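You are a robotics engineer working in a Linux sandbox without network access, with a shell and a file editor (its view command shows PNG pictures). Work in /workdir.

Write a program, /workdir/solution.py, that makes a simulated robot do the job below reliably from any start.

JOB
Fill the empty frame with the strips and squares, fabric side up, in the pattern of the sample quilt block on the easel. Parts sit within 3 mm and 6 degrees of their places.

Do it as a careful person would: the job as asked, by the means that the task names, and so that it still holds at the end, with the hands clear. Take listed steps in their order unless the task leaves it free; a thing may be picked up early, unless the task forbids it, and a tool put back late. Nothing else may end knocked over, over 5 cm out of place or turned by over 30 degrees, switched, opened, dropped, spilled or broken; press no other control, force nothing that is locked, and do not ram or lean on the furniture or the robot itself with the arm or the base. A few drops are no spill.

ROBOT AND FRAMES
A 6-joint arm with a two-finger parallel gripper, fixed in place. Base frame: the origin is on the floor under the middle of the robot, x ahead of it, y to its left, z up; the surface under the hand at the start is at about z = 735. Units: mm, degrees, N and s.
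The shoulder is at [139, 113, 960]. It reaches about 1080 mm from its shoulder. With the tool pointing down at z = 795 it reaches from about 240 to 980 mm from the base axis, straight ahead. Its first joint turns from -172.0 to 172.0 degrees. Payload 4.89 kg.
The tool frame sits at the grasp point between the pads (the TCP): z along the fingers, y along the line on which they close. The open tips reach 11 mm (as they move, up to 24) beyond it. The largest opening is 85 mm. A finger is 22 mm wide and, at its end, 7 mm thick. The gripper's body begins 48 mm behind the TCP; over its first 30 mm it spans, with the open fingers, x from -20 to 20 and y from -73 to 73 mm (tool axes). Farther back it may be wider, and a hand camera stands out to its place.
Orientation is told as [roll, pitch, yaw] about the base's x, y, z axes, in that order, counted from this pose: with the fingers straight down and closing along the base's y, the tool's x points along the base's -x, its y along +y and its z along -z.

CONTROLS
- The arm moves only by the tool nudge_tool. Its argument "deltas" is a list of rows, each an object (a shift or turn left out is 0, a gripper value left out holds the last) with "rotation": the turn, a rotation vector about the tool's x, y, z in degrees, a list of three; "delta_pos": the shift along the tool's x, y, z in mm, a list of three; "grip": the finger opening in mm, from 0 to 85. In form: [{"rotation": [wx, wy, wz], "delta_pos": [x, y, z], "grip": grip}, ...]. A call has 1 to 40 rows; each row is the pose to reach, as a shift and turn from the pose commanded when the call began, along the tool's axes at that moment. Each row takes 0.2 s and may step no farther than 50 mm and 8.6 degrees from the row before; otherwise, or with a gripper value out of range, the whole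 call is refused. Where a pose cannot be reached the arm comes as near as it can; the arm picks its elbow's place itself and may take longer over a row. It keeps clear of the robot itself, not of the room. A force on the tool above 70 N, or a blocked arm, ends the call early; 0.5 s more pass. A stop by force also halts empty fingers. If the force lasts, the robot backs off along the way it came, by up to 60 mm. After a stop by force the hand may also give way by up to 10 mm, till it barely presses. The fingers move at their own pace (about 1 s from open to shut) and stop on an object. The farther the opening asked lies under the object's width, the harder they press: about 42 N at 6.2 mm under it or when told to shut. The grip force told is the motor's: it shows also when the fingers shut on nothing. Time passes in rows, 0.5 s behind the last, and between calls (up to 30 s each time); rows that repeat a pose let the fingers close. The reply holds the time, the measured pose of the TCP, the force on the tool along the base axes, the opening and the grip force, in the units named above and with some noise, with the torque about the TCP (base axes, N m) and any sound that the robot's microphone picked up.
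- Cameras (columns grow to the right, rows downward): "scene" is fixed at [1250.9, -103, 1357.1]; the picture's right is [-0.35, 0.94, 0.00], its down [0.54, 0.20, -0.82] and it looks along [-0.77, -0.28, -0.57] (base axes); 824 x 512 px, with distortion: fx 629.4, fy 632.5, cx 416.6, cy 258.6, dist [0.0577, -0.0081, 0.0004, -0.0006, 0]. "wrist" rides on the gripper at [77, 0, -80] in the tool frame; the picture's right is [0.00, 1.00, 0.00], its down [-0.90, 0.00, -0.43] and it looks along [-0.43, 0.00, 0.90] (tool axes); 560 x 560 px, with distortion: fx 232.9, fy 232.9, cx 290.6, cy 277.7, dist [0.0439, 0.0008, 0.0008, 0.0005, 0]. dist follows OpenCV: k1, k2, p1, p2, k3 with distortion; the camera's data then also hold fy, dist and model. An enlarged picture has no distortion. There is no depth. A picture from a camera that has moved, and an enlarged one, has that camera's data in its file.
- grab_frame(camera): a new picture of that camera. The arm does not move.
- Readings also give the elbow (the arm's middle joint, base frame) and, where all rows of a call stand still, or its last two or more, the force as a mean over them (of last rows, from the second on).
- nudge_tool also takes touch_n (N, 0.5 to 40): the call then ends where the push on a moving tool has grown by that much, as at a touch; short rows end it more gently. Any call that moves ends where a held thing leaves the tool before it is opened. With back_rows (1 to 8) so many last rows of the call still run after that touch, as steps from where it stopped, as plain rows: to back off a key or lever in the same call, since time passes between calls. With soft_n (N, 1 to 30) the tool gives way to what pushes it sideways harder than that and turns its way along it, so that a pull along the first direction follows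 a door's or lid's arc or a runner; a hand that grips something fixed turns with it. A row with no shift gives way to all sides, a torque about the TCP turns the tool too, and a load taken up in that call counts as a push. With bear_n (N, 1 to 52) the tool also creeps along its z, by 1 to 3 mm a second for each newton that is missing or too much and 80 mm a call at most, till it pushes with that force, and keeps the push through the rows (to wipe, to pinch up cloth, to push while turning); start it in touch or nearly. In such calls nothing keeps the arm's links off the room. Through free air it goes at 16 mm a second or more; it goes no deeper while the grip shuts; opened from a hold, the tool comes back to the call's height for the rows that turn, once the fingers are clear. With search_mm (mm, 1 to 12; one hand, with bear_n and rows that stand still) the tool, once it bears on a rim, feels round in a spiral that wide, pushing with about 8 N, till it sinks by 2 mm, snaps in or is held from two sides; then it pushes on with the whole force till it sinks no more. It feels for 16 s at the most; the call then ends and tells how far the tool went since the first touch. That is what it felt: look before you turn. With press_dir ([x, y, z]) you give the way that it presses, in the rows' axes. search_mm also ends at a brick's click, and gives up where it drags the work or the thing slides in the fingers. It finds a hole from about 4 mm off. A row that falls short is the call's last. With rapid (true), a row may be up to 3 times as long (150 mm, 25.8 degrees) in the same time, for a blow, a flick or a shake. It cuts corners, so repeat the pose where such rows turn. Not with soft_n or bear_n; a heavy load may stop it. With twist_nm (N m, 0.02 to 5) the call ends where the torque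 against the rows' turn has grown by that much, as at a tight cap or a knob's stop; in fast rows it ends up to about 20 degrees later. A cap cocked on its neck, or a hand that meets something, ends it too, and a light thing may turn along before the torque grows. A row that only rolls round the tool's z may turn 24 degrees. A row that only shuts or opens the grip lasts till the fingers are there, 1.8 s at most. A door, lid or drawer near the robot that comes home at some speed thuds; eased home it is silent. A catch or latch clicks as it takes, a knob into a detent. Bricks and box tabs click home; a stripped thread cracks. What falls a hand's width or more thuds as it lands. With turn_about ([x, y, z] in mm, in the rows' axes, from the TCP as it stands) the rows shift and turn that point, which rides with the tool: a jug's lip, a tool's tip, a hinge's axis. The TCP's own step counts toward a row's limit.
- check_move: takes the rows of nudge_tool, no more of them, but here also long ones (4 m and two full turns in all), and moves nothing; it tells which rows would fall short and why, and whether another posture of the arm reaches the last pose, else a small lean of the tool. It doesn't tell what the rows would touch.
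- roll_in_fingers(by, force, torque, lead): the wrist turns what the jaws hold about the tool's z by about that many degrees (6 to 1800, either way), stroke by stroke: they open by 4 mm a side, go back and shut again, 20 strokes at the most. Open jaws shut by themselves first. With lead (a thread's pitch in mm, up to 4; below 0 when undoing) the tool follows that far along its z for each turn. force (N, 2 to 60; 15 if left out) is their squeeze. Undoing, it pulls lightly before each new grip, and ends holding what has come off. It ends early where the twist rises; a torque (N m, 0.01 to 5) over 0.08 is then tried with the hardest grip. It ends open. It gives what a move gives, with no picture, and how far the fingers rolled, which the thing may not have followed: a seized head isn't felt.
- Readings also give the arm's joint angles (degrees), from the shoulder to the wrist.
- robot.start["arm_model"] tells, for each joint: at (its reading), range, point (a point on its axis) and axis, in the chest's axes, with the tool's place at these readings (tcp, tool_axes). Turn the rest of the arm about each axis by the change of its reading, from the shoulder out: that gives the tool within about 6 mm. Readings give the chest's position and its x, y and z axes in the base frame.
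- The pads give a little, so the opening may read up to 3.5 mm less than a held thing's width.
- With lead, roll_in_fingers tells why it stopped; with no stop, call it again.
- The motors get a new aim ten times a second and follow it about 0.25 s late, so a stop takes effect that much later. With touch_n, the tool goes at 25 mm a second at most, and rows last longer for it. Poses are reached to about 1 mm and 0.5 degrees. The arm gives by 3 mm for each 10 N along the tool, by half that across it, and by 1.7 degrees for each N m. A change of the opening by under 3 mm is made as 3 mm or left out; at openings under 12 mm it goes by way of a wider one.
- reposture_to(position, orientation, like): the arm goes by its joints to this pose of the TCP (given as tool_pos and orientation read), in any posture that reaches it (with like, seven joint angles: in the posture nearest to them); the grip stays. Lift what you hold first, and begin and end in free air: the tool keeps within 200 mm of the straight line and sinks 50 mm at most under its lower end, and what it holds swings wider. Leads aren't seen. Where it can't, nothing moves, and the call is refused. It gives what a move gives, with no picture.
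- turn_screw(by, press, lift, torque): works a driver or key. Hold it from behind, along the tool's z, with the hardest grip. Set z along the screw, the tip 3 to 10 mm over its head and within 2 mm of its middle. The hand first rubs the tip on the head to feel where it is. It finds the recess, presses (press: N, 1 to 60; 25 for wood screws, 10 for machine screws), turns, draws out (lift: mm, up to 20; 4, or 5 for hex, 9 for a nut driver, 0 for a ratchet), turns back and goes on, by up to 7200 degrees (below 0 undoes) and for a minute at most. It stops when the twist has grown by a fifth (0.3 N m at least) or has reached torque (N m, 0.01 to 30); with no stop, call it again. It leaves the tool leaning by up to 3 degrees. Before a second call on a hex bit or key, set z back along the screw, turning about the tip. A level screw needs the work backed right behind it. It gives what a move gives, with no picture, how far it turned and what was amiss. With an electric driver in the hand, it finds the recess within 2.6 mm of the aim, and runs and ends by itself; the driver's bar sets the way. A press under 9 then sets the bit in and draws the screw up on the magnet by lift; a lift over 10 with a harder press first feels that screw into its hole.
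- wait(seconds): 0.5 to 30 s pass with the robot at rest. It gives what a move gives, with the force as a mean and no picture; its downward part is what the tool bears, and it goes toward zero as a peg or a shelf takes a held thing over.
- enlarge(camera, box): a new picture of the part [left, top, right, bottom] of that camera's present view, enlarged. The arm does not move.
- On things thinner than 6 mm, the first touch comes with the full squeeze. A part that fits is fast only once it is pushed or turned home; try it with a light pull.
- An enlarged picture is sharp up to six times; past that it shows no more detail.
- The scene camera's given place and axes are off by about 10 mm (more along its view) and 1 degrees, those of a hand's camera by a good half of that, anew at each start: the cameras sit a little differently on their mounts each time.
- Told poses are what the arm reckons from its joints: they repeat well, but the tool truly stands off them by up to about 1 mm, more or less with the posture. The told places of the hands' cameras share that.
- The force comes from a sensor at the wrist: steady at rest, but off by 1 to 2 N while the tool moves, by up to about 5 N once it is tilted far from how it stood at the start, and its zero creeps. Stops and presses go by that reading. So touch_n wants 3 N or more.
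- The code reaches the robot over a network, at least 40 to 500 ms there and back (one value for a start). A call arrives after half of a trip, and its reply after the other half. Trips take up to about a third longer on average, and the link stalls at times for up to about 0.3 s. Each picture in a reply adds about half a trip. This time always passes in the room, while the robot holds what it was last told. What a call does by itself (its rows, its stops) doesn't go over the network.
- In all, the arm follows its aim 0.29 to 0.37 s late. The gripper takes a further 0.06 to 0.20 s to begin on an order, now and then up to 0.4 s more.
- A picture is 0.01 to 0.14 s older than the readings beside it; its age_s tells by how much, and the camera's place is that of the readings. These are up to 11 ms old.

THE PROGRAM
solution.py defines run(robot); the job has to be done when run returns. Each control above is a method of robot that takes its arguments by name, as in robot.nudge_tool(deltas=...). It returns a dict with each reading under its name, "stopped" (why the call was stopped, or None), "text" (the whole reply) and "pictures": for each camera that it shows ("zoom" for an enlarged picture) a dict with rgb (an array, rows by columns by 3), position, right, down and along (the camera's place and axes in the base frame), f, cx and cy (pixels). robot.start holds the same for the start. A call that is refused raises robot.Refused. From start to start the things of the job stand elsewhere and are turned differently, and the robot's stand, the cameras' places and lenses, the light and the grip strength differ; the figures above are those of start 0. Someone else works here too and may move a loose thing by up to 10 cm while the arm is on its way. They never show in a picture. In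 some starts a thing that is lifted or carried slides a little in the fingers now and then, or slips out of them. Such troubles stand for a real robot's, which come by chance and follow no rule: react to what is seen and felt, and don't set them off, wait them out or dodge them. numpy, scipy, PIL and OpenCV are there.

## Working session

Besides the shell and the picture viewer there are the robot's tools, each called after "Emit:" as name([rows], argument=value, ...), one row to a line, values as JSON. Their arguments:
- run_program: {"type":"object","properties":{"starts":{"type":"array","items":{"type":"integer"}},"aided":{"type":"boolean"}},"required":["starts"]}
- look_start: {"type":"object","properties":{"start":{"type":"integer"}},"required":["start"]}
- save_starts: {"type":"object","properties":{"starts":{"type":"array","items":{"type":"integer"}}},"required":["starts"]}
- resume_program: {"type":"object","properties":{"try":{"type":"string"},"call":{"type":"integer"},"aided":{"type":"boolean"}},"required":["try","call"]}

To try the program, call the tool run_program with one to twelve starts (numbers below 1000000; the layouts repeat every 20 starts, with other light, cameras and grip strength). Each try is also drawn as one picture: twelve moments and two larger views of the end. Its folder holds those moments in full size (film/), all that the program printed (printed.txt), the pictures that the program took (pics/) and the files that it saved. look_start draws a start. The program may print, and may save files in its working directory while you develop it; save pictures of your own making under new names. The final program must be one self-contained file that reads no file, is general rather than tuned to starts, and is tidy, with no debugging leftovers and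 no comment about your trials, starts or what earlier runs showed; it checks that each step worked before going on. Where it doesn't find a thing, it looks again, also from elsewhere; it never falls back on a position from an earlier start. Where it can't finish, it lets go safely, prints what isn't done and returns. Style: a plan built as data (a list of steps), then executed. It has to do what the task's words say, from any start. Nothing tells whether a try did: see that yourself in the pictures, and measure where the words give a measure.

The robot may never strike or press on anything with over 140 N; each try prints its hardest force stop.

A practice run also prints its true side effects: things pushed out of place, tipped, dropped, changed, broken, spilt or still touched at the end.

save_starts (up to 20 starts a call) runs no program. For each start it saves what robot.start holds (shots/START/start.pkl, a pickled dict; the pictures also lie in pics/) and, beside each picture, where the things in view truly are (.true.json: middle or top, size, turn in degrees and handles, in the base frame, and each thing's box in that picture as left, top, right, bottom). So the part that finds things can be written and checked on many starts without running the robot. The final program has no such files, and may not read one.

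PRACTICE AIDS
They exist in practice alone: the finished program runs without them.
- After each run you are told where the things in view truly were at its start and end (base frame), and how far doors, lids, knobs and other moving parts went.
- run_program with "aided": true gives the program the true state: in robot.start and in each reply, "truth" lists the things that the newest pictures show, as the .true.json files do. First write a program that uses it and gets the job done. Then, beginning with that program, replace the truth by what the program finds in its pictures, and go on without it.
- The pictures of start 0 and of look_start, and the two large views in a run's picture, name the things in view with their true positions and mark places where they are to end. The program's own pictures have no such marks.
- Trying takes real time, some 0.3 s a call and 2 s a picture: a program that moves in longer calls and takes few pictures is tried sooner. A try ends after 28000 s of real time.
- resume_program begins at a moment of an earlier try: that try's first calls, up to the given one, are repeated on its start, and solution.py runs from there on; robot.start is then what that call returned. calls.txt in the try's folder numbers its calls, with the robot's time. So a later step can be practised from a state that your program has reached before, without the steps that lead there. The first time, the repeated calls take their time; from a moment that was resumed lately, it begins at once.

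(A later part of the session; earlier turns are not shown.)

```bash
cd /workdir && wc -l src/*.py && cat build.sh && cat src/a_head.py src/b_vision.py
```

```text
  147 src/a_head.py
  374 src/b_vision.py
  244 src/c_search.py
  189 src/d_arm.py
  711 src/e_job.py
 1665 total
#!/bin/bash
cd /workdir
python3 - "$@" <<'P'
import sys,glob
s='\n\n'.join(open(f).read().rstrip('\n')+'\n' for f in sorted(glob.glob('src/*.py')))
for extra in sys.argv[1:]: s+=open(f'dev/{extra}.py').read()
open('solution.py','w').write(s)
compile(s,'solution.py','exec')
P
"""Fill the empty frame with the strips and squares in the pattern of the sample block."""
import heapq
from dataclasses import dataclass
from itertools import product

import cv2
import numpy as np
from scipy.ndimage import gaussian_filter1d, map_coordinates
from scipy.optimize import least_squares
from scipy.spatial.transform import Rotation

# The kit, in mm.
CELL = 24.0
GRID = 6
PIECE_H = 18.0
BEVEL = 1.0
FRAME_OUT = 84.5
FRAME_IN = 72.5
FRAME_BEVEL = 1.5
PLAY = FRAME_IN - GRID * CELL / 2
FLOOR_H = 11.0
WALL_H = 19.0
SAMPLE_H = 122.0
SAMPLE_SLOPE = 60.0
TABLE_Z = 735.0
KIT = [("red", 1), ("white", 1), ("yellow", 2), ("teal", 2), ("blue", 3), ("pink", 3),
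       ("orange", 4), ("green", 4), ("purple", 5), ("yellow", 5), ("pink", 6)]

# Tints are (log R/G, log G/B), counted from the tint of the table top.
TABLE_TINT = np.array([0.21, 0.32])
TINTS = {"red": (1.0, -0.31), "white": (-0.15, -0.26), "yellow": (0.02, 0.88),
         "teal": (-1.17, -0.29), "blue": (-0.57, -0.74), "pink": (0.36, -0.50),
         "orange": (0.44, 0.43), "green": (-0.64, 0.49), "purple": (0.29, -0.78),
         "wood": (0.15, 0.18)}
SHADED_TINTS = {"pink": (0.42, -0.28), "blue": (-0.32, -0.5), "teal": (-0.85, -0.1), "purple": (0.3, -0.5)}
COLOURS = sorted({colour for colour, _ in KIT})

# A face is fabric if the motifs of a print cover more than this share of it.
PRINTED = 0.025

UP = np.array([0.0, 0.0, 1.0])


def first(pair):
    return pair[0]


def wrap(angle, period=360.0):
    return (angle + period / 2) % period - period / 2


def heading(yaw):
    return np.array([np.cos(np.radians(yaw)), np.sin(np.radians(yaw)), 0.0])


def bearing(vector):
    return np.degrees(np.arctan2(vector[1], vector[0]))


class Pose:
    """A place and a set of axes."""

    def __init__(self, pos, axes):
        self.pos, self.axes = np.array(pos, float), np.array(axes, float)

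    @staticmethod
    def at(x=0.0, y=0.0, z=0.0, yaw=0.0, pitch=0.0, roll=0.0):
        return Pose([x, y, z], Rotation.from_euler("xyz", [roll, pitch, yaw], degrees=True).as_matrix())

    def __mul__(self, other):
        return Pose(self.out(other.pos), self.axes @ other.axes)

    def inverse(self):
        return Pose(-self.pos @ self.axes, self.axes.T)

    def out(self, points):
        return np.asarray(points) @ self.axes.T + self.pos

    def into(self, points):
        return (np.asarray(points) - self.pos) @ self.axes

    def shifted(self, shift):
        return Pose(self.pos + shift, self.axes)

    @property
    def yaw(self):
        return bearing(self.axes[:, 0])

    @property
    def tilt(self):
        return np.degrees(np.arccos(np.clip(self.axes[2, 2], -1, 1)))


@dataclass
class Box:
    """A block that stands on the origin of its pose."""
    pose: Pose
    length: float
    width: float
    height: float
    colour: str = None

    def corners(self, margin=0.0):
        x, y = self.length / 2 + margin, self.width / 2 + margin
        return self.pose.out(list(product((-x, x), (-y, y), (0, self.height))))

    def crossed(self, eye, points):
        """Whether the block lies between the eye and each of the points."""
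        start = self.pose.into(eye)
        way = self.pose.into(points) - start
        way = np.where(np.abs(way) < 1e-9, 1e-9, way)
        corner = np.array([self.length / 2, self.width / 2, self.height]) - (BEVEL / 2, BEVEL / 2, BEVEL)
        low, high = (corner * (-1, -1, 0) - start) / way, (corner - start) / way
        enter, leave = np.minimum(low, high).max(-1), np.maximum(low, high).min(-1)
        return (enter < leave) & (enter < 1) & (leave > 0)

    def distance(self, points):
        local = self.pose.into(points) - UP * self.height / 2
        over = np.abs(local) - np.array([self.length, self.width, self.height]) / 2
        return np.linalg.norm(np.maximum(over, 0), axis=-1) + np.minimum(over.max(-1), 0)


@dataclass
class Easel:
    """The easel, by the point on the table under the middle of the sample, with x to the viewer's right."""
    pose: Pose
    HALF_WIDTH = 85.0
    PROFILE = np.array([(-49, 0), (-49, 46), (-37, 60), (36, 185), (51, 191), (68, 182), (104, 0)], float)

    @property
    def face(self):
        return self.pose * Pose.at(z=SAMPLE_H, roll=SAMPLE_SLOPE)

    def planes(self):
        edges = np.diff(self.PROFILE, axis=0)
        normals = np.c_[np.zeros(len(edges)), -edges[:, 1], edges[:, 0]] / np.hypot(*edges.T)[:, None]
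        return normals, np.sum(normals[:, 1:] * self.PROFILE[:-1], 1)

    def distance(self, points):
        local = self.pose.into(points)
        normals, limits = self.planes()
        over = np.stack([np.abs(local[..., 0]) - self.HALF_WIDTH, (local @ normals.T - limits).max(-1)], -1)
        return np.linalg.norm(np.maximum(over, 0), axis=-1) + np.minimum(over.max(-1), 0)

    def boxes(self):
        """The board and the foot, as far as they block a view."""
        return [Box(self.face * Pose.at(z=-30), 176, 176, 32), Box(self.pose * Pose.at(y=-20), 176, 64, 48)]
def tint_of(rgb):
    """Tint and log brightness of colours."""
    log = np.log(rgb + 4.0)
    return np.stack([log[..., 0] - log[..., 1], log[..., 1] - log[..., 2], log.mean(-1)], -1)


def table_tint(rgb):
    """The commonest wood-like tint in the middle of a picture."""
    rows, cols = rgb.shape[:2]
    part = cv2.blur(rgb[rows // 8:rows * 7 // 8, cols // 6:cols * 5 // 6].astype(np.float32), (5, 5))
    tints = tint_of(part[::3, ::3]).reshape(-1, 3)
    tints = tints[tints[:, 2] > np.percentile(tints[:, 2], 45), :2]
    mode = TABLE_TINT
    for reach in (0.2, 0.12, 0.08, 0.05, 0.05, 0.04):
        near = np.linalg.norm(tints - mode, axis=1) < reach
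        if near.any():
            mode = np.median(tints[near], axis=0)
    return mode


def likeness(tints, colour):
    """About 1 where the tint is that of the colour, lit or shaded; 0 on the table and on unlike colours."""
    levels = []
    for x, y in {TINTS[colour], SHADED_TINTS.get(colour, TINTS[colour])}:
        size = float(np.hypot(x, y))
        along = (tints[..., 0] * x + tints[..., 1] * y) / size ** 2
        across = np.abs(tints[..., 0] * y - tints[..., 1] * x) / size
        off = np.maximum(across - 0.07 - 0.2 * size * np.maximum(along, 0), 0) / (0.3 * size + 0.05)
        if colour in ("wood", "white"):
            off = off + np.maximum(along - 2.2, 0)
        levels.append(np.minimum(along, 1) - off)
    return np.clip(np.max(levels, axis=0), -0.3, 1)


def alike_boxes(boxes, colour):
    return [box for box in boxes if box.colour and likeness(np.array(TINTS[box.colour]), colour) > 0.45]


def mismatches(tints):
    """For each colour of the kit, how much farther it lies from the tints than the nearest one does."""
    apart = np.array([np.linalg.norm(tints[..., :2] - TINTS[colour], axis=-1) for colour in COLOURS])
    return dict(zip(COLOURS, apart - apart.min(0)))


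def level_grid(middle, reach, step):
    ticks = np.arange(-reach, reach + step / 2, step)
    return middle + np.stack([*np.meshgrid(ticks, ticks), np.zeros((len(ticks),) * 2)], -1)


class View:
    """A picture with its camera; mount is the correction to the camera's told place."""

    def __init__(self, picture, tint, mount=None, blockers=()):
        self.rgb = np.asarray(picture["rgb"], np.float32)
        left, _, right = np.linalg.svd(np.array([picture[k] for k in ("right", "down", "along")]).T)
        self.told = Pose(picture["position"], left @ right)
        self.focal = np.array([picture["f"], picture.get("fy", picture["f"])])
        self.centre = np.array([picture["cx"], picture["cy"]])
        self.dist = picture.get("dist", np.zeros(5))
        self.tint = np.r_[tint, 0].astype(np.float32)
        self.blockers = list(blockers)
        self.remount(np.zeros(6) if mount is None else mount)

    def remount(self, mount):
        self.camera = self.told * Pose.at(*mount)

    def project(self, points):
        local = self.camera.into(points)
        depth = np.maximum(local[..., 2], 1e-3)
        x, y = np.clip(local[..., 0] / depth, -3, 3), np.clip(local[..., 1] / depth, -3, 3)
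        k1, k2, p1, p2, k3 = self.dist
        r2 = x * x + y * y
        gain = 1 + np.minimum(r2, 3) * (k1 + np.minimum(r2, 3) * (k2 + np.minimum(r2, 3) * k3))
        return np.stack([x * gain + 2 * p1 * x * y + p2 * (r2 + 2 * x * x),
                         y * gain + 2 * p2 * x * y + p1 * (r2 + 2 * y * y)], -1) * self.focal + self.centre

    def colours(self, points):
        """The colours at a two-dimensional array of points, and which of them are in the picture."""
        pixels = self.project(points).astype(np.float32)
        inside = ((pixels >= 0) & (pixels <= np.array(self.rgb.shape[1::-1]) - 1)).all(-1)
        return cv2.remap(self.rgb, pixels, None, cv2.INTER_LINEAR, borderMode=cv2.BORDER_REPLICATE), inside

    def grain(self, point):
        """The size of a pixel at the point, in mm."""
        return np.linalg.norm(point - self.camera.pos) / self.focal[0]

    def tints(self, rgb):
        return tint_of(rgb) - self.tint

    def hidden(self, points, boxes=()):
        hidden = np.zeros(points.shape[:-1], bool)
        for box in [*self.blockers, *boxes]:
            hidden |= box.crossed(self.camera.pos, points)
        return hidden

    def plan(self, middle, reach, step, boxes=()):
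        """Tints on a level square round the middle (rows along y), and where they are valid."""
        points = level_grid(middle, reach, step)
        rgb, inside = self.colours(points)
        return self.tints(cv2.GaussianBlur(rgb, (0, 0), 0.7)), inside & ~self.hidden(points, boxes)


@dataclass
class Ring:
    """Four edges round a pose, facing out (1) or in (-1), with the cross-sections (offset, height) they may show.

    Inside lies the named colour or, with None, a plain face that is told by its own colour.
    """
    colour: str
    halves: tuple
    sections: list
    facing: int = 1
    pose: Pose = Pose.at()

    def edges(self, eye):
        """The outline as seen from the eye: (side, middle, direction, outward normal, half length) each."""
        eye = self.pose.into(eye)
        for side in range(4):
            normal, half = heading(90 * side), self.halves[side % 2]

            def slope(corner):
                return self.facing * (half + corner[0] - eye @ normal) / max(eye[2] - corner[1], 1)

            for offset, z in {max(section, key=slope) for section in self.sections}:
                yield (side, self.pose.out(normal * (half + offset) + UP * z), self.pose.axes @ heading(90 * side + 90),
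                       self.pose.axes @ normal * self.facing, self.halves[1 - side % 2])


def piece_size(cells):
    return cells * CELL, CELL, PIECE_H


def standing_box(pose, colour, cells):
    """The piece with this pose as a box that stands on its lowest face."""
    middle = pose * Pose.at(z=PIECE_H / 2)
    turns = [Pose.at(roll=roll) for roll in range(0, 360, 90)] + [Pose.at(pitch=pitch) for pitch in (90, -90)]
    turn = min(turns, key=lambda turn: (middle * turn).tilt)
    size = np.abs(piece_size(cells) @ turn.axes)
    return Box(middle * turn * Pose.at(z=-size[2] / 2), *size, colour)


def box_shape(colour, size, pose=Pose.at()):
    """The outline of a piece; the sides of a white one look white only where they are lit."""
    length, width, height = size
    top = [(0, height - BEVEL), (-BEVEL, height)]
    return [Ring(colour, (length / 2, width / 2), [top + [(0, BEVEL)]] + [top] * (colour == "white"), 1, pose)]


def top_shape(colour, cells, pose):
    return [Ring(colour, (cells * CELL / 2, CELL / 2), [[(-BEVEL / 2, PIECE_H - BEVEL / 2)]], 1, pose)]


def frame_shape():
    return [Ring(None, (FRAME_OUT,) * 2, [[(0, WALL_H)]]),
            Ring("wood", (FRAME_IN,) * 2, [[(0, FLOOR_H), (0, WALL_H - FRAME_BEVEL)]], -1)]


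@dataclass
class Marks:
    """Outline points found in a view: their rays in the camera's axes and their edges on the shape."""
    rays: np.ndarray
    points: np.ndarray
    directions: np.ndarray
    normals: np.ndarray
    edge: np.ndarray
    sought: np.ndarray
    lengthwise: np.ndarray

    def misses(self, camera, pose):
        """How far each ray passes outside its edge, in mm."""
        local = pose.inverse() * camera
        across = np.cross(self.rays @ local.axes.T, self.directions)
        across /= np.linalg.norm(across, axis=1, keepdims=True)
        across *= np.sign(np.sum(across * self.normals, 1, keepdims=True))
        return np.sum((local.pos - self.points) * across, 1)


def colour_ends(rgb, tints, colour, offsets):
    """For each line of samples, the offset where the colour ends and whether that is clear."""
    if colour is None:
        apart = (tints - tints[:, :4].mean(1, keepdims=True)) * np.array([2.5, 2.5, 1.0])
        level = -np.tanh(np.linalg.norm(apart, axis=-1) / 0.35)
    elif colour == "white":
        level = 0.5 * likeness(tints, colour) + tints[..., 2]
    else:
        level = likeness(tints, colour)
    fall = -gaussian_filter1d(level, 2.0, axis=1, order=1) * 5
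    weighed = fall * np.exp(-0.5 * (offsets / offsets[-1]) ** 2)
    rows, best = np.arange(len(rgb)), weighed[:, 5:-5].argmax(1) + 5
    clear = (fall[rows, best] > 0.15) & (fall[rows, best] >= 0.97 * np.maximum(fall[rows, best - 1], fall[rows, best + 1]))
    sharp = np.linalg.norm(gaussian_filter1d(rgb, 1.2, axis=1, order=1), axis=-1)
    best += np.array([sharp[rows, best + k] for k in range(-2, 3)]).argmax(0) - 2
    before, peak, after = (sharp[rows, best + k] for k in (-1, 0, 1))
    between = np.clip((before - after) / np.minimum(2 * (before - 2 * peak + after), -1e-6), -0.5, 0.5)
    return offsets[best] + between * (offsets[1] - offsets[0]), clear


def find_marks(view, shape, pose, reach, boxes=()):
    """Look along the outline, within reach of it, for the places where the shape's colour ends."""
    eye = pose.into(view.camera.pos)
    found, sought, lengthwise = [], np.zeros(4 * len(shape), int), np.zeros(4 * len(shape), bool)
    for index, ring in enumerate(shape):
        alike = alike_boxes(boxes, ring.colour) if ring.colour else []
        for side, middle, direction, normal, half in ring.edges(eye):
            step = max(view.grain(pose.out(middle)) / 2, reach / 30)
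            offsets = np.arange(-int(reach / step) - 6, int(reach / step) + 7) * step
            span = half - min(3 + reach / 2, half / 2)
            points = middle + np.linspace(-span, span, int(np.clip(span, 8, 40)))[:, None] * direction
            comb = offsets[:, None] * normal + np.linspace(-1, 1, 5)[:, None, None] * direction
            rgb, inside = view.colours(pose.out(points[:, None] + comb.reshape(-1, 3)))
            rgb = rgb.reshape(len(points), 5, -1, 3).mean(1)
            offset, clear = colour_ends(rgb, view.tints(rgb), ring.colour, offsets)
            visible = inside.all(1) & ~view.hidden(pose.out(points + UP * 0.6), boxes)
            if ring.colour is None:
                visible &= ~view.hidden(pose.out(points + offsets[0] * normal + UP * 0.6), boxes)
            for box in alike:
                beside = pose.out(points + (reach + 1) * normal)
                visible &= ~box.crossed(view.camera.pos, 2 * beside - view.camera.pos)
            rays = view.camera.into(pose.out(points + offset[:, None] * normal))
            edge = 4 * index + side
            found += [(rays[i], points[i], direction, normal, edge) for i in np.flatnonzero(visible & clear)]
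            sought[edge], lengthwise[edge] = max(sought[edge], visible.sum()), abs(direction[0]) > 0.7
    columns = [np.array([f[k] for f in found]).reshape(-1, 3) for k in range(4)]
    return Marks(*columns, np.array([f[4] for f in found], int), sought, lengthwise)


def soften(misses, scale):
    """Residuals whose squares add up to a loss that discounts outliers."""
    return np.sign(misses) * np.sqrt(np.log1p((misses / scale) ** 2))


@dataclass
class Fit:
    """A fitted pose; for each edge of the shape, how many marks were sought and how many lie on it."""
    pose: Pose
    hits: np.ndarray
    sought: np.ndarray
    lengthwise: np.ndarray

    @property
    def share(self):
        return self.hits.sum() / max(self.sought.sum(), 1)

    @property
    def fixed(self):
        """Whether most of the outline was found, along both of the shape's axes."""
        return all(self.hits[way].sum() >= max(4, 0.35 * self.sought[way].sum())
                   for way in (self.lengthwise, ~self.lengthwise))

    @property
    def whole(self):
        """Whether something was found and no edge that should show is missing."""
        return self.hits.sum() >= 4 and np.all((self.hits >= 0.2 * self.sought) | (self.sought < 6))

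    @property
    def sound(self):
        return self.fixed and self.whole


def fit_shape(views, shape, pose, slack, reaches, boxes=()):
    """Move the pose till the outline matches; slack says how freely in x, y, z, yaw, pitch and roll."""
    slack = np.array(slack, float)
    free = slack > 0

    def moved(values):
        change = np.zeros(6)
        change[free] = values
        return pose * Pose.at(*change)

    values, grain = np.zeros(free.sum()), max(view.grain(pose.pos) for view in views)
    for reach in reaches:
        marks = [find_marks(view, shape, moved(values), reach, boxes) for view in views]

        def residuals(trial):
            there = moved(trial)
            misses = [m.misses(view.camera, there) for m, view in zip(marks, views)]
            return np.r_[soften(np.concatenate(misses), max(reach / 5, grain)), trial / slack[free]]

        values = least_squares(residuals, values, method="lm", max_nfev=80).x
    pose, hits = moved(values), 0
    for m, view in zip(marks, views):
        close = np.abs(m.misses(view.camera, pose)) < max(reaches[-1] / 2.5, 1.2 * grain)
        hits = hits + np.minimum(np.bincount(m.edge[close], minlength=len(m.sought)), m.sought)
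    return Fit(pose, hits, sum(m.sought for m in marks), marks[0].lengthwise)


def band_means(image, valid, angle, step):
    """Turn a plan by the angle; gives a function for means over rectangles, and the map back."""
    size = len(image)
    turn = cv2.getRotationMatrix2D(((size - 1) / 2,) * 2, float(angle), 1.0)
    both = cv2.warpAffine(np.dstack([image * valid, valid]).astype(np.float32), turn, (size, size))
    filtered = {}

    def mean(x, y, length, width, unseen):
        key = (int(length / step) | 1, int(width / step) | 1)
        if key not in filtered:
            filtered[key] = cv2.blur(both, key, borderType=cv2.BORDER_CONSTANT)
        moved = np.roll(filtered[key], (-round(y / step), -round(x / step)), (0, 1))
        return moved[..., 0] + (1 - moved[..., 1]) * unseen

    return mean


def best_places(score_at, angles, middle, reach, step, count, apart):
    """The best (score, pose) pairs, some way apart, of a score that is given on turned plans."""
    peaks = []
    for angle in angles:
        score = score_at(angle)
        for _ in range(count):
            row, col = np.unravel_index(score.argmax(), score.shape)
            peaks.append((float(score[row, col]), Pose.at(*middle, angle) * Pose.at(col * step - reach, row * step - reach)))
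            cv2.circle(score, (int(col), int(row)), int(apart / step), -9.0, -1)
    kept = []
    for score, pose in sorted(peaks, key=lambda peak: -peak[0]):
        if all(np.linalg.norm(pose.pos - other.pos) > apart for _, other in kept):
            kept.append((score, pose))
    return kept[:count]


def search_frame(view, middle, reach, contents=()):
    """The likeliest (score, pose) of the frame near a point on the table; contents are the boxes laid in it."""
    step, wall = 2.0, (FRAME_IN + FRAME_OUT) / 2
    tints, valid = view.plan(middle + UP * (WALL_H - 2), reach, step)
    wood = np.clip(likeness(tints, "wood"), 0, 1)
    tints, valid_tops = view.plan(middle + UP * (FLOOR_H + PIECE_H), reach, step)
    tops = [np.clip(likeness(tints, box.colour), 0, 1) for box in contents]

    def score_at(angle):
        mean = band_means(wood, valid, angle, step)
        sides = []
        for x, y in ((1, 0), (0, 1), (-1, 0), (0, -1)):
            size = (6, 130) if x else (130, 6)
            inner, band, outer = (mean(x * r, y * r, *size, 0.3) for r in (wall - 16, wall, wall + 16))
            sides.append(band - (inner + outer) / 2)
        parts = [(np.mean(sides, 0) + np.min(sides, 0)) / 2]
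        for box, top in zip(contents, tops):
            size = np.abs(box.pose.axes @ (box.length, box.width, 0))[:2]
            parts.append(band_means(top, valid_tops, angle, step)(*box.pose.pos[:2], *size, 0.5))
        return np.mean(parts, 0)

    return best_places(score_at, np.arange(0, 360 if contents else 90, 3), middle, reach, step, 1, 50)[0]


def calibrate(views, frame):
    """The hand camera's mount, the frame's pose and the worst view's share of hits, from views at several yaws."""
    rim, values = frame_shape()[:1], np.zeros(11)
    slack = np.array([6, 6, 10, 0.3, 1, 1, 30, 30, 10, 0.3, 0.3])

    def moved(trial):
        return frame * Pose.at(trial[6], trial[7], 0, *trial[8:])

    def misses(trial):
        return [m.misses(view.told * Pose.at(*trial[:6]), moved(trial)) for m, view in zip(marks, views)]

    def solve(scale):
        return least_squares(lambda trial: np.r_[soften(np.concatenate(misses(trial)), scale),
                                                 trial / slack * 0.1 / scale], values, method="lm").x

    marks = []
    for view in views:
        pose = search_frame(view, frame.pos, 140)[1]
        pose = pose * Pose.at(yaw=90 * round((frame.yaw - pose.yaw) / 90))
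        pose = fit_shape([view], frame_shape()[1:], pose, (9, 9, 12, 2, 0.3, 0.3), (8, 5, 3)).pose
        pose = fit_shape([view], frame_shape(), pose, (9, 9, 12, 2, 1, 1), (3, 2, 1.5)).pose
        marks.append(find_marks(view, rim, pose, 1.5))
    for scale in (20, 3, 0.6):
        values = solve(scale)
    for reach in (3, 1.5):
        for view in views:
            view.remount(values[:6])
        marks = [find_marks(view, rim, moved(values), reach) for view in views]
        values = solve(reach / 5)
    share = min(np.sum(np.abs(miss) < 1.0) / max(m.sought.sum(), 1) for miss, m in zip(misses(values), marks))
    return values[:6], moved(values), share
```

```bash
cd /workdir && cat src/c_search.py
```

```text
def likeness_plans(views, middle, reach, step, heights, colours, boxes=()):
    """For each colour, how well it fills all the heights over a level square; and where that was seen."""
    totals, count = dict.fromkeys(colours, 0.0), 0
    for view in views:
        tints, valid = zip(*(view.plan(middle + UP * height, reach, step, boxes) for height in heights))
        valid = np.all(valid, axis=0)
        count = count + valid
        for colour in colours:
            levels = [cv2.GaussianBlur(np.clip(likeness(t, colour), 0, 1), (0, 0), 2.5 / step) for t in tints]
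            totals[colour] += valid * np.min(levels, axis=0)
    return {colour: (total / np.maximum(count, 1)).astype(np.float32) for colour, total in totals.items()}, count > 0


def footprints(plan, valid, middle, reach, step, length, width, count):
    """The likeliest (score, pose) pairs of a rectangle of this size on a plan."""
    def score_at(angle):
        mean = band_means(plan, valid, angle, step)
        ends = [mean(x * (length / 2 + 8), 0, 6, width - 6, 0.4) for x in (-1, 1)]
        sides = [mean(0, y * (width / 2 + 8), length - 6, 6, 0.4) for y in (-1, 1)]
        parts = [mean(x * (length - CELL) / 2, 0, CELL - 4, width - 4, 0.3) for x in (-1, 1)]
        inside = (mean(0, 0, length - 3, width - 3, 0.3) + np.minimum(*parts)) / 2
        return inside - 0.55 * (np.maximum(*ends) + np.maximum(*sides))

    turns = np.arange(0, 90 if length == width else 180, np.clip(500 / length, 4, 10))
    return best_places(score_at, turns, middle, reach, step, count, CELL)


def face_points(pose, length, width, step):
    xs, ys = (np.linspace(-size / 2, size / 2, int(size / step)) for size in (length, width))
    return pose.out(np.stack([*np.meshgrid(xs, ys), np.zeros((len(ys), len(xs)))], -1))


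def face_tints(views, pose, length, width, boxes=()):
    """The tints that the views show on a rectangle round the pose."""
    points, tints = face_points(pose, length, width, 1.5), []
    for view in views:
        rgb, inside = view.colours(points)
        tints.append(view.tints(rgb)[inside & ~view.hidden(points, boxes)])
    return np.concatenate(tints)


def has_colour(views, pose, colour, cells, boxes=()):
    tints = face_tints(views, pose * Pose.at(z=PIECE_H), cells * CELL - 6, CELL - 8, boxes)
    return len(tints) > 20 and mismatches(np.median(tints, axis=0))[colour] < 0.06


def print_share(views, pose, cells, boxes=()):
    """How much of the piece's fabric side shows the small motifs of a print; PRINTED if it is out of sight."""
    face = pose * Pose.at(z=PIECE_H)
    points, marked = face_points(face, cells * CELL - 5, CELL - 5, 0.5), []
    for view in views:
        eye = face.into(view.camera.pos)
        if eye[2] > 0.25 * np.linalg.norm(eye):
            rgb, inside = view.colours(points)
            rgb = cv2.GaussianBlur(rgb, (0, 0), 1.0)
            ground = cv2.medianBlur(rgb.astype(np.uint8), 19)
            contrast = np.abs(np.log((rgb + 10) / (ground + 10.0))).max(-1)
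            marked += list(contrast[inside & ~view.hidden(points, boxes)] > 0.13)
    return np.mean(marked) if len(marked) > 600 else PRINTED


def search_pieces(views, kinds, middle, reach, boxes=()):
    """For each (colour, cells) the best match on the level of the middle, or None."""
    step, found = 2.5, []
    colours = {colour for colour, _ in kinds}
    plans, valid = likeness_plans(views, middle, reach, step, (4, PIECE_H - 1), colours, boxes)
    for colour, cells in kinds:
        fits = []
        for score, pose in footprints(plans[colour], valid, middle, reach, step, cells * CELL, CELL, 4):
            if score > 0.2:
                fit = fit_shape(views, box_shape(colour, piece_size(cells)), pose, (5, 5, 0, 8, 0, 0), (6, 4, 3), boxes)
                if fit.fixed and has_colour(views, fit.pose, colour, cells, boxes):
                    fits.append((score + fit.share + 0.5 * fit.sound, fit))
        found.append(max(fits, key=first)[1] if fits else None)
    return found


def search_fallen(views, colour, cells, middle, reach, boxes):
    """Rough poses of the middle of a piece that may lie on other things, the likeliest first."""
    step, guesses = 2.5, []
    for height in (9, 19, 29, 39):
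        level = middle + UP * height
        plans, valid = likeness_plans(views, level, reach, step, (-3, 4), [colour], boxes)
        guesses += footprints(plans[colour], valid, level, reach, step, cells * CELL, CELL, 3)
    known = [box for box in boxes if box.colour == colour]
    return [pose for score, pose in sorted(guesses, key=lambda guess: -guess[0])
            if score > 0.12 and all(box.distance(pose.pos) > 3 for box in known)]


def colour_volume(views, colour, middle, reach, step, boxes):
    """How well the views agree on the colour, on a grid (z, y, x) over the table."""
    alike, levels = alike_boxes(boxes, colour), []
    for height in np.arange(0, 100, step):
        total = count = 0
        points = level_grid(middle + UP * height, reach, step)
        for view in views:
            tints, valid = view.plan(middle + UP * height, reach, step, boxes)
            level = np.clip(likeness(tints, colour), 0, 1)
            for box in alike:
                level *= 1 - 0.4 * box.crossed(view.camera.pos, 3 * points - 2 * view.camera.pos)
            total, count = total + valid * level, count + valid
        levels.append((total / np.maximum(count, 1.5)) ** 2)
    return np.array(levels)


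def likely_poses(views, colour, cells, middle, boxes):
    """Poses near the middle in which a piece lies wholly where the views show its colour, the likeliest first."""
    step, reach, rng = 3.0, cells * CELL / 2 + 60, np.random.default_rng(0)
    volume = colour_volume(views, colour, middle, reach, step, boxes)
    points = np.array(list(product(np.linspace(-1, 1, 3 * cells) * (cells * CELL / 2 - 2), (-10, 0, 10), (-7, 7))))

    def best(trials, count):
        axes = Rotation.from_euler("xyz", trials[:, :2:-1], degrees=True).as_matrix()
        places = trials[:, None, :3] + points @ axes.transpose(0, 2, 1) + (reach, reach, 0)
        return trials[np.argsort(-map_coordinates(volume, places.T[::-1] / step, order=1).mean(0))[:count]]

    lean = min(90, 200 / cells)
    poses = []
    for trials in rng.uniform((-50, -50, 9, 0, -lean, -90), (50, 50, 45, 180, lean, 90), (5, 6000, 6)):
        for spread in (8, 6, 4, 3, 2, 1):
            kept = best(trials, 20)
            trials = np.r_[kept, np.repeat(kept, 25, 0) + rng.normal(size=(500, 6)) * spread * (1, 1, 1, 2, 2, 3)]
        poses.append(best(trials, 1)[0])
    return [Pose.at(*pose).shifted(middle) for pose in best(np.array(poses), len(poses))]


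def fit_fallen(views, colour, cells, middle, boxes):
    """The pose of a piece near the middle that may lie tilted, on its side or upside down; or None."""
    turns = [Pose.at(), Pose.at(roll=90), Pose.at(roll=45), Pose.at(roll=-45)] + [Pose.at(pitch=90)] * (cells == 1)
    results = []
    for guess, turn in product(likely_poses(views, colour, cells, middle, boxes), turns):
        start = guess * turn * Pose.at(z=-PIECE_H / 2)
        box = standing_box(start, colour, cells)
        shape = box_shape(colour, (box.length, box.width, box.height))
        fit = fit_shape(views, shape, box.pose, (8, 8, 8, 15, 15, 15), (9, 6, 3, 1.5), boxes)
        if fit.fixed and fit.share > 0.55:
            pose = fit.pose * box.pose.inverse() * start
            poses = [pose, pose * Pose.at(z=PIECE_H, roll=180)]
            printed, pose = max(((print_share(views, pose, cells, boxes), pose) for pose in poses), key=first)
            results.append((fit.share + 0.1 * (printed > PRINTED), pose))
    return max(results, key=first, default=(0, None))[1]


class Clutter:
    """Whatever is neither bare table nor one of the known boxes, as a level map."""
    REACH, STEP, HEIGHT = 600.0, 5.0, 60.0

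    def __init__(self, views, middle, boxes):
        bare = seen = 0
        for view in views:
            tints, valid = view.plan(middle, self.REACH, self.STEP, boxes)
            bare, seen = bare + valid * (np.linalg.norm(tints[..., :2], axis=-1) < 0.16), seen + valid
        free = bare > 0.5 * seen
        points = face_points(Pose.at(*middle), 2 * self.REACH, 2 * self.REACH, 2 * self.REACH / (len(free) + 0.5))
        for box in boxes:
            free |= box.distance(points) < 10
        free = cv2.morphologyEx(free.astype(np.uint8), cv2.MORPH_CLOSE, np.ones((3, 3), np.uint8))
        self.middle, self.gaps = middle, cv2.distanceTransform(free, cv2.DIST_L2, 3) * self.STEP

    def distance(self, points):
        local = points - self.middle
        index = np.clip(np.round((local[..., :2] + self.REACH) / self.STEP), 0, len(self.gaps) - 1).astype(int)
        return np.maximum(self.gaps[index[..., 1], index[..., 0]], local[..., 2] - self.HEIGHT)


def cell_middles():
    ticks = (np.arange(GRID) - (GRID - 1) / 2) * CELL
    return np.stack([*np.meshgrid(ticks, ticks), np.zeros((GRID, GRID))], -1)


def search_easel(views, middle, reach, step, yaws):
    """The (score, easel) whose square best shows the colours of the kit in their amounts, and none round it."""
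    amounts = 4 * np.array([sum(cells for name, cells in KIT if name == colour) for colour in COLOURS])
    unlike_wood = np.array([colour not in ("orange", "red", "white") for colour in COLOURS], np.float32)
    ticks = (np.arange(2 * GRID + 2) - GRID - 0.5) * CELL / 2
    points = Easel(Pose.at()).face.out(np.stack([*np.meshgrid(ticks, ticks), np.zeros((len(ticks),) * 2)], -1))
    margin, inner, outer = int(130 / step), [], []
    for row in points:
        total, count = 0, 0
        for view in views:
            tints, valid = view.plan(middle + UP * row[0, 2], reach + margin * step, step)
            levels = [valid * (mismatch == 0) * (likeness(tints, colour) > 0.5)
                      for colour, mismatch in mismatches(tints).items()]
            total, count = total + np.dstack(levels).astype(np.float32), count + valid.astype(np.float32)
        inner.append(cv2.GaussianBlur(total / np.maximum(count, 1)[..., None], (0, 0), 3 / step))
        outer.append(inner[-1] @ unlike_wood)
    size, peaks = len(inner[0]) - 2 * margin, []
    for yaw in yaws:
        counts = spill = 0
        shifts = np.round(Pose.at(yaw=yaw).out(points) / step).astype(int) + margin
        for row, col in np.ndindex(len(ticks), len(ticks)):
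            x, y, _ = shifts[row, col]
            if {row, col} & {0, len(ticks) - 1}:
                spill = spill + outer[row][y:y + size, x:x + size]
            else:
                counts = counts + inner[row][y:y + size, x:x + size]
        score = (np.minimum(counts, amounts).sum(-1) - spill) / amounts.sum()
        y, x = np.unravel_index(score.argmax(), score.shape)
        peaks.append((score[y, x], Easel(Pose.at(*middle, yaw).shifted([x * step - reach, y * step - reach, 0]))))
    return max(peaks, key=first)


def cell_mismatches(view, face):
    """The mismatches of the cells of a block with this top face, and which cells were seen."""
    patches = [face_tints([view], face * Pose.at(*middle), 15, 15) for middle in cell_middles().reshape(-1, 3)]
    tints = np.array([np.median(patch, axis=0) if len(patch) else np.zeros(3) for patch in patches])
    seen = np.array([len(patch) > 40 for patch in patches])
    return mismatches(tints.reshape(GRID, GRID, 3)), seen.reshape(GRID, GRID)


def tile(costs, taken=frozenset(), left=tuple(KIT)):
    """The cheapest way to cover the free cells with the pieces left: (cost, [(colour, cells)]), or None."""
    if not left:
        return 0.0, []
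    row, col = min(set(np.ndindex(GRID, GRID)) - taken)
    options = []
    for index, (colour, count) in enumerate(left):
        for cells in {tuple((row + k * down, col + k * (1 - down)) for k in range(count)) for down in (0, 1)}:
            if max(cells[-1]) < GRID and taken.isdisjoint(cells):
                values = [costs[colour][cell] for cell in cells]
                rest = max(values) < 0.2 and tile(costs, taken | set(cells), left[:index] + left[index + 1:])
                if rest:
                    options.append((sum(values) + rest[0], [(colour, cells)] + rest[1]))
    return min(options, key=first) if options else None


def block_pose(cells, z):
    """The pose of a piece that covers these cells, counted from the middle of the block."""
    x, y, _ = np.mean([cell_middles()[cell] for cell in cells], axis=0)
    return Pose.at(x, y, z, 90.0 if cells[0][0] != cells[-1][0] else 0.0)


def read_sample(view, easel):
    """The easel's place and the sample's pieces as (colour, cells), or None if they are not clear."""
    easel = search_easel([view], easel.pose.pos, 80, 4.0, bearing(view.camera.pos - easel.pose.pos) + np.arange(20, 161, 3.5))[1]
    for _ in range(2):
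        costs, seen = cell_mismatches(view, easel.face)
        tiling = seen.all() and tile(costs)
        if not tiling:
            return None
        shape = [ring for colour, cells in tiling[1] if colour != "white" for ring in
                 top_shape(colour, len(cells), Easel(Pose.at()).face * block_pose(cells, -PIECE_H))]
        easel = Easel(fit_shape([view], shape, easel.pose, (8, 8, 0, 5, 0, 0), (6, 4, 2)).pose)
    return easel, tiling[1]
```

```bash
cd /workdir && cat src/d_arm.py; cat dev/drop.py; cat dev/sub.py
```

```text
class Trouble(Exception):
    """A step did not work."""


def tip_depth(opening):
    """How far the fingertips reach beyond the grasp point."""
    return float(np.interp(opening, (0, 24, 45, 65, 85), (24.3, 24.1, 21.8, 17.5, 11.0)))


def hand_boxes(hand, opening):
    """The parts of the gripper that block the hand camera's view."""
    tip, half = tip_depth(opening), opening / 2
    boxes = [Box(hand * Pose.at(z=46), 45, 150, 60)]
    for side in (-1, 1):
        boxes += [Box(hand * Pose.at(0, side * (half + 4.5), -tip - 1), 25, 11, 41),
                  Box(hand * Pose.at(0, side * (half + 21), 30 - tip), 40, 42, 70)]
    return boxes


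def hand_balls(opening):
    """Balls (x, y, z, radius) that cover the hand, with x away from its camera and z up from the grasp point."""
    tip, half = tip_depth(opening), opening / 2
    pad = [(x, half + 3.5, z - tip, 4) for x in (-7.5, 0, 7.5) for z in (3.5, 12, 22)]
    links = [(half + 7, 10 - tip, 4.5), (half + 8, 20 - tip, 5), (half + 9, 37 - tip, 7), (half + 26, 51 - tip, 8),
             (half / 2 + 43, 61 - tip / 2, 8), (60, 72, 9)]
    finger = pad + [(x, *link) for link in links for x in (-6, 6)]
    balls = [(x, side * y, z, radius) for x, y, z, radius in finger for side in (-1, 1)]
    balls += [(0, y, 72, 28) for y in (-20, 20)] + [(0, 0, z, 42) for z in range(100, 221, 20)]
    return np.array(balls + [(-50, 0, 95, 22), (-84, 0, 90, 30)], float)


def box_balls(box):
    """Balls that cover a strip."""
    count = int(box.length / 12) + 1
    line = np.linspace(12 - box.length / 2, box.length / 2 - 12, count)[:, None] * heading(0) + UP * box.height / 2
    return np.c_[box.pose.out(line), np.full(count, 14.0)]


def stance_of(pose, yaw):
    """A pose as (x, y, z, yaw, pitch, roll), wound to lie near the given yaw."""
    angles = Rotation.from_matrix(pose.axes).as_euler("xyz", degrees=True)[::-1]
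    return np.r_[pose.pos, yaw + wrap(angles[0] - yaw), angles[1:]]


def shifted(stance, shift):
    return stance + shift @ np.eye(3, 6)


def raised(stance, height):
    return shifted(stance, UP * height)


def backed(stance, distance):
    """The stance drawn back along the fingers."""
    return shifted(stance, Rotation.from_euler("xyz", stance[..., :2:-1], degrees=True).apply(UP * distance))


def spaced(stances, step, turn=8.0):
    """Stances along the way, after the first, no farther apart than step (mm) and turn (degrees)."""
    rows = []
    for start, end in zip(stances, stances[1:]):
        change = end - start
        count = max(np.linalg.norm(change[:3]) / step, np.abs(change[3:]).sum() / turn, 1)
        rows += list(np.linspace(start, end, int(np.ceil(count)) + 1)[1:])
    return np.array(rows)


class Arm:
    """Moves the hand through stances; their yaw is not wrapped, so that the wrist is never wound too far."""
    TOOL_AXES = np.diag([-1.0, 1.0, -1.0])
    STRETCH, SIDE_STEP, WRIST_LINK, HAND_LINK, WINDING = 808.0, 134.3, 100.0, 242.0, 162.0

    def __init__(self, robot):
        self.robot, self.reading = robot, robot.start
        self.base = np.array(robot.start["chest position"]) + robot.start["arm_model"]["point"][0]
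        self.aim = self.stance

    @property
    def pose(self):
        return Pose.at(*self.reading["tool_pos"], *self.reading["orientation"][::-1])

    @property
    def stance(self):
        joints = self.reading["joint angles"]
        return stance_of(self.pose, joints[0] - joints[-1])

    @property
    def opening(self):
        return self.reading["opening"]

    def swing(self, points):
        """The angle of the first joint with the wrist at these points."""
        x, y = np.moveaxis(np.asarray(points)[..., :2] - self.base[:2], -1, 0)
        return np.degrees(np.arctan2(y, x) - np.arcsin(np.minimum(self.SIDE_STEP / np.hypot(x, y), 1)))

    def windings(self, pose):
        """The stances that give this pose."""
        stance = stance_of(pose, self.swing(pose.pos))
        return stance + np.outer((0, -360, 360), np.eye(6)[3])

    def survey(self, stances, balls, obstacles):
        """For each stance, whether it is in reach, and the gap between the robot and the obstacles."""
        axes = Rotation.from_euler("xyz", stances[:, :2:-1], degrees=True).as_matrix()
        wrist = stances[:, :3] + self.HAND_LINK * axes[:, :, 2]
        swing = self.swing(wrist)
        side = np.c_[-np.sin(np.radians(swing)), np.cos(np.radians(swing)), np.zeros(len(swing))]
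        link = np.cross(side, axes[:, :, 2])
        bend = wrist - self.WRIST_LINK * link / np.linalg.norm(link, axis=1, keepdims=True)
        forearm = bend - self.SIDE_STEP * side
        reached = ((np.linalg.norm(forearm - self.base, axis=1) < self.STRETCH)
                   & (np.linalg.norm((wrist - self.base)[:, :2], axis=1) > 250)
                   & (np.abs(swing - stances[:, 3]) < self.WINDING))
        joints = np.stack([wrist, bend, (bend + forearm) / 2, forearm], 1)
        points = np.concatenate([stances[:, None, :3] + balls[:, :3] @ axes.transpose(0, 2, 1), joints], 1)
        radii = np.r_[balls[:, 3], np.full(4, 55.0)]
        gaps = [(obstacle.distance(points) - radii).min(1) for obstacle in obstacles]
        return reached, np.min([np.full(len(stances), np.inf), *gaps], axis=0)

    def route(self, goal, balls, obstacles, vias, climb):
        """The shortest clear way to the goal, by the given points; climb is the extra cost of each mm of height."""
        ends = np.array([self.aim, goal])
        margin = min(20.0, self.survey(ends, balls, obstacles)[1].min() - 1.5)
        angles = {(yaw, *lean) for yaw, *leans in ends[:, 3:] for lean in (leans, (0, 0))}
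        nodes = np.array([(*via, *angle) for via in vias for angle in angles])
        reached, gaps = self.survey(nodes, balls, obstacles)
        nodes = np.r_[ends, nodes[reached & (gaps > margin)]]
        apart = np.linalg.norm((nodes[:, None] - nodes) * (1, 1, 1, 0.7, 2, 2), axis=-1)
        costs = 10 + apart * (1 + climb * np.maximum((nodes[:, None, 2] + nodes[:, 2]) / 2 - ends[:, 2].min(), 0))
        queue, done = [(0.0, 0.0, [0])], set()
        while queue:
            _, cost, way = heapq.heappop(queue)
            if way[-1] in done:
                continue
            if len(way) > 1:
                reached, gaps = self.survey(spaced(nodes[way[-2:]], 10, 5), balls, obstacles)
                if not reached[2:].all() or gaps.min() < margin:
                    continue
            if way[-1] == 1:
                return list(nodes[way[1:]])
            done.add(way[-1])
            for node in set(range(len(nodes))) - done:
                further = cost + costs[way[-1], node]
                heapq.heappush(queue, (further + apart[node, 1], further, way + [node]))
        raise Trouble("there is no clear way for the arm")

    def move(self, *stances, step=40.0, grip=None, touch=None):
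        """Go through the stances; False if the arm was stopped on the way."""
        rows = spaced([self.aim, *stances, stances[-1]], step)
        options = {} if touch is None else {"touch_n": touch}
        for start in range(0, len(rows), 40):
            part, origin = rows[start:start + 40], Pose.at(*self.aim)
            deltas = []
            for row in part:
                change = origin.inverse() * Pose.at(*row)
                turn = Rotation.from_matrix(change.axes).as_rotvec(degrees=True)
                deltas.append({"delta_pos": (self.TOOL_AXES @ change.pos).tolist(),
                               "rotation": (self.TOOL_AXES @ turn).tolist(),
                               **({} if grip is None else {"grip": float(grip)})})
            self.reading = self.robot.nudge_tool(deltas=deltas, **options)
            if self.reading["stopped"]:
                self.resume(spaced([self.aim, *part], 0.2, 0.2))
                return False
            self.aim = part[-1]
        if np.abs(self.stance - self.aim).max() > 3.5 + 0.4 * np.linalg.norm(self.reading["ft_force"]):
            self.aim = self.stance
            raise Trouble("the arm fell short of its aim")
        return True

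    def resume(self, way):
        """Take up the aim where the hand was stopped on its way."""
        misses = np.linalg.norm(way - self.stance, axis=1)
        self.aim = way[misses.argmin()] if misses.min() < 1.5 else self.stance

    def go(self, *stances, **options):
        if not self.move(*stances, **options):
            raise Trouble(f"the arm was stopped: {self.reading['stopped']}")

    def settle(self, stance):
        """Go to the stance, and take out what the readings show to be left over."""
        self.go(stance, step=8)
        for _ in range(4):
            miss = (stance - self.stance) * (1, 1, 0, 1, 0, 0)
            if np.linalg.norm(miss) < 0.6:
                break
            self.go(self.aim + 0.6 * miss)

    def grip(self, opening):
        still = {"delta_pos": [0.0, 0.0, 0.0], "rotation": [0.0, 0.0, 0.0], "grip": float(opening)}
        self.reading = self.robot.nudge_tool(deltas=[still] * 3)


# ---- practice only: let pieces go over the frame ----
_travel = Job.travel; _dropped = set(); _R = {}
def _t(self, goal, grip=None):
    rng = _R.setdefault("rng", np.random.default_rng(0))
    if self.load and self.load.straight and self.load.piece not in _dropped and np.linalg.norm(goal[:2] - self.frame.pos[:2]) < 75:
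        _dropped.add(self.load.piece)
        if rng.random() < 0.6:
            dist = np.linalg.norm(goal[:3] - self.arm.aim[:3]); back = rng.uniform(0, 110)
            f = max(1 - back / dist, 0); a = self.arm.aim.copy()
            _travel(self, a + (goal - a) * max(f - 25 / dist, 0))
            self.arm.move(a + (goal - a) * f, step=8, grip=32)
            self.arm.grip(17)
            raise Trouble(f"DROP {back:.0f} mm short")
    return _travel(self, goal, grip)
Job.travel = _t
def sub(path,old,new,count=1):
    path='/workdir/'+path; s=open(path).read(); assert old in s,(path,old[:70]); open(path,'w').write(s.replace(old,new,count))
def between(path,a,b,new):
    path='/workdir/'+path; s=open(path).read(); i=s.index(a); j=s.index(b,i); open(path,'w').write(s[:i]+new+s[j:])
A,B,C,D,J='src/a_head.py','src/b_vision.py','src/c_search.py','src/d_arm.py','src/e_job.py'
```

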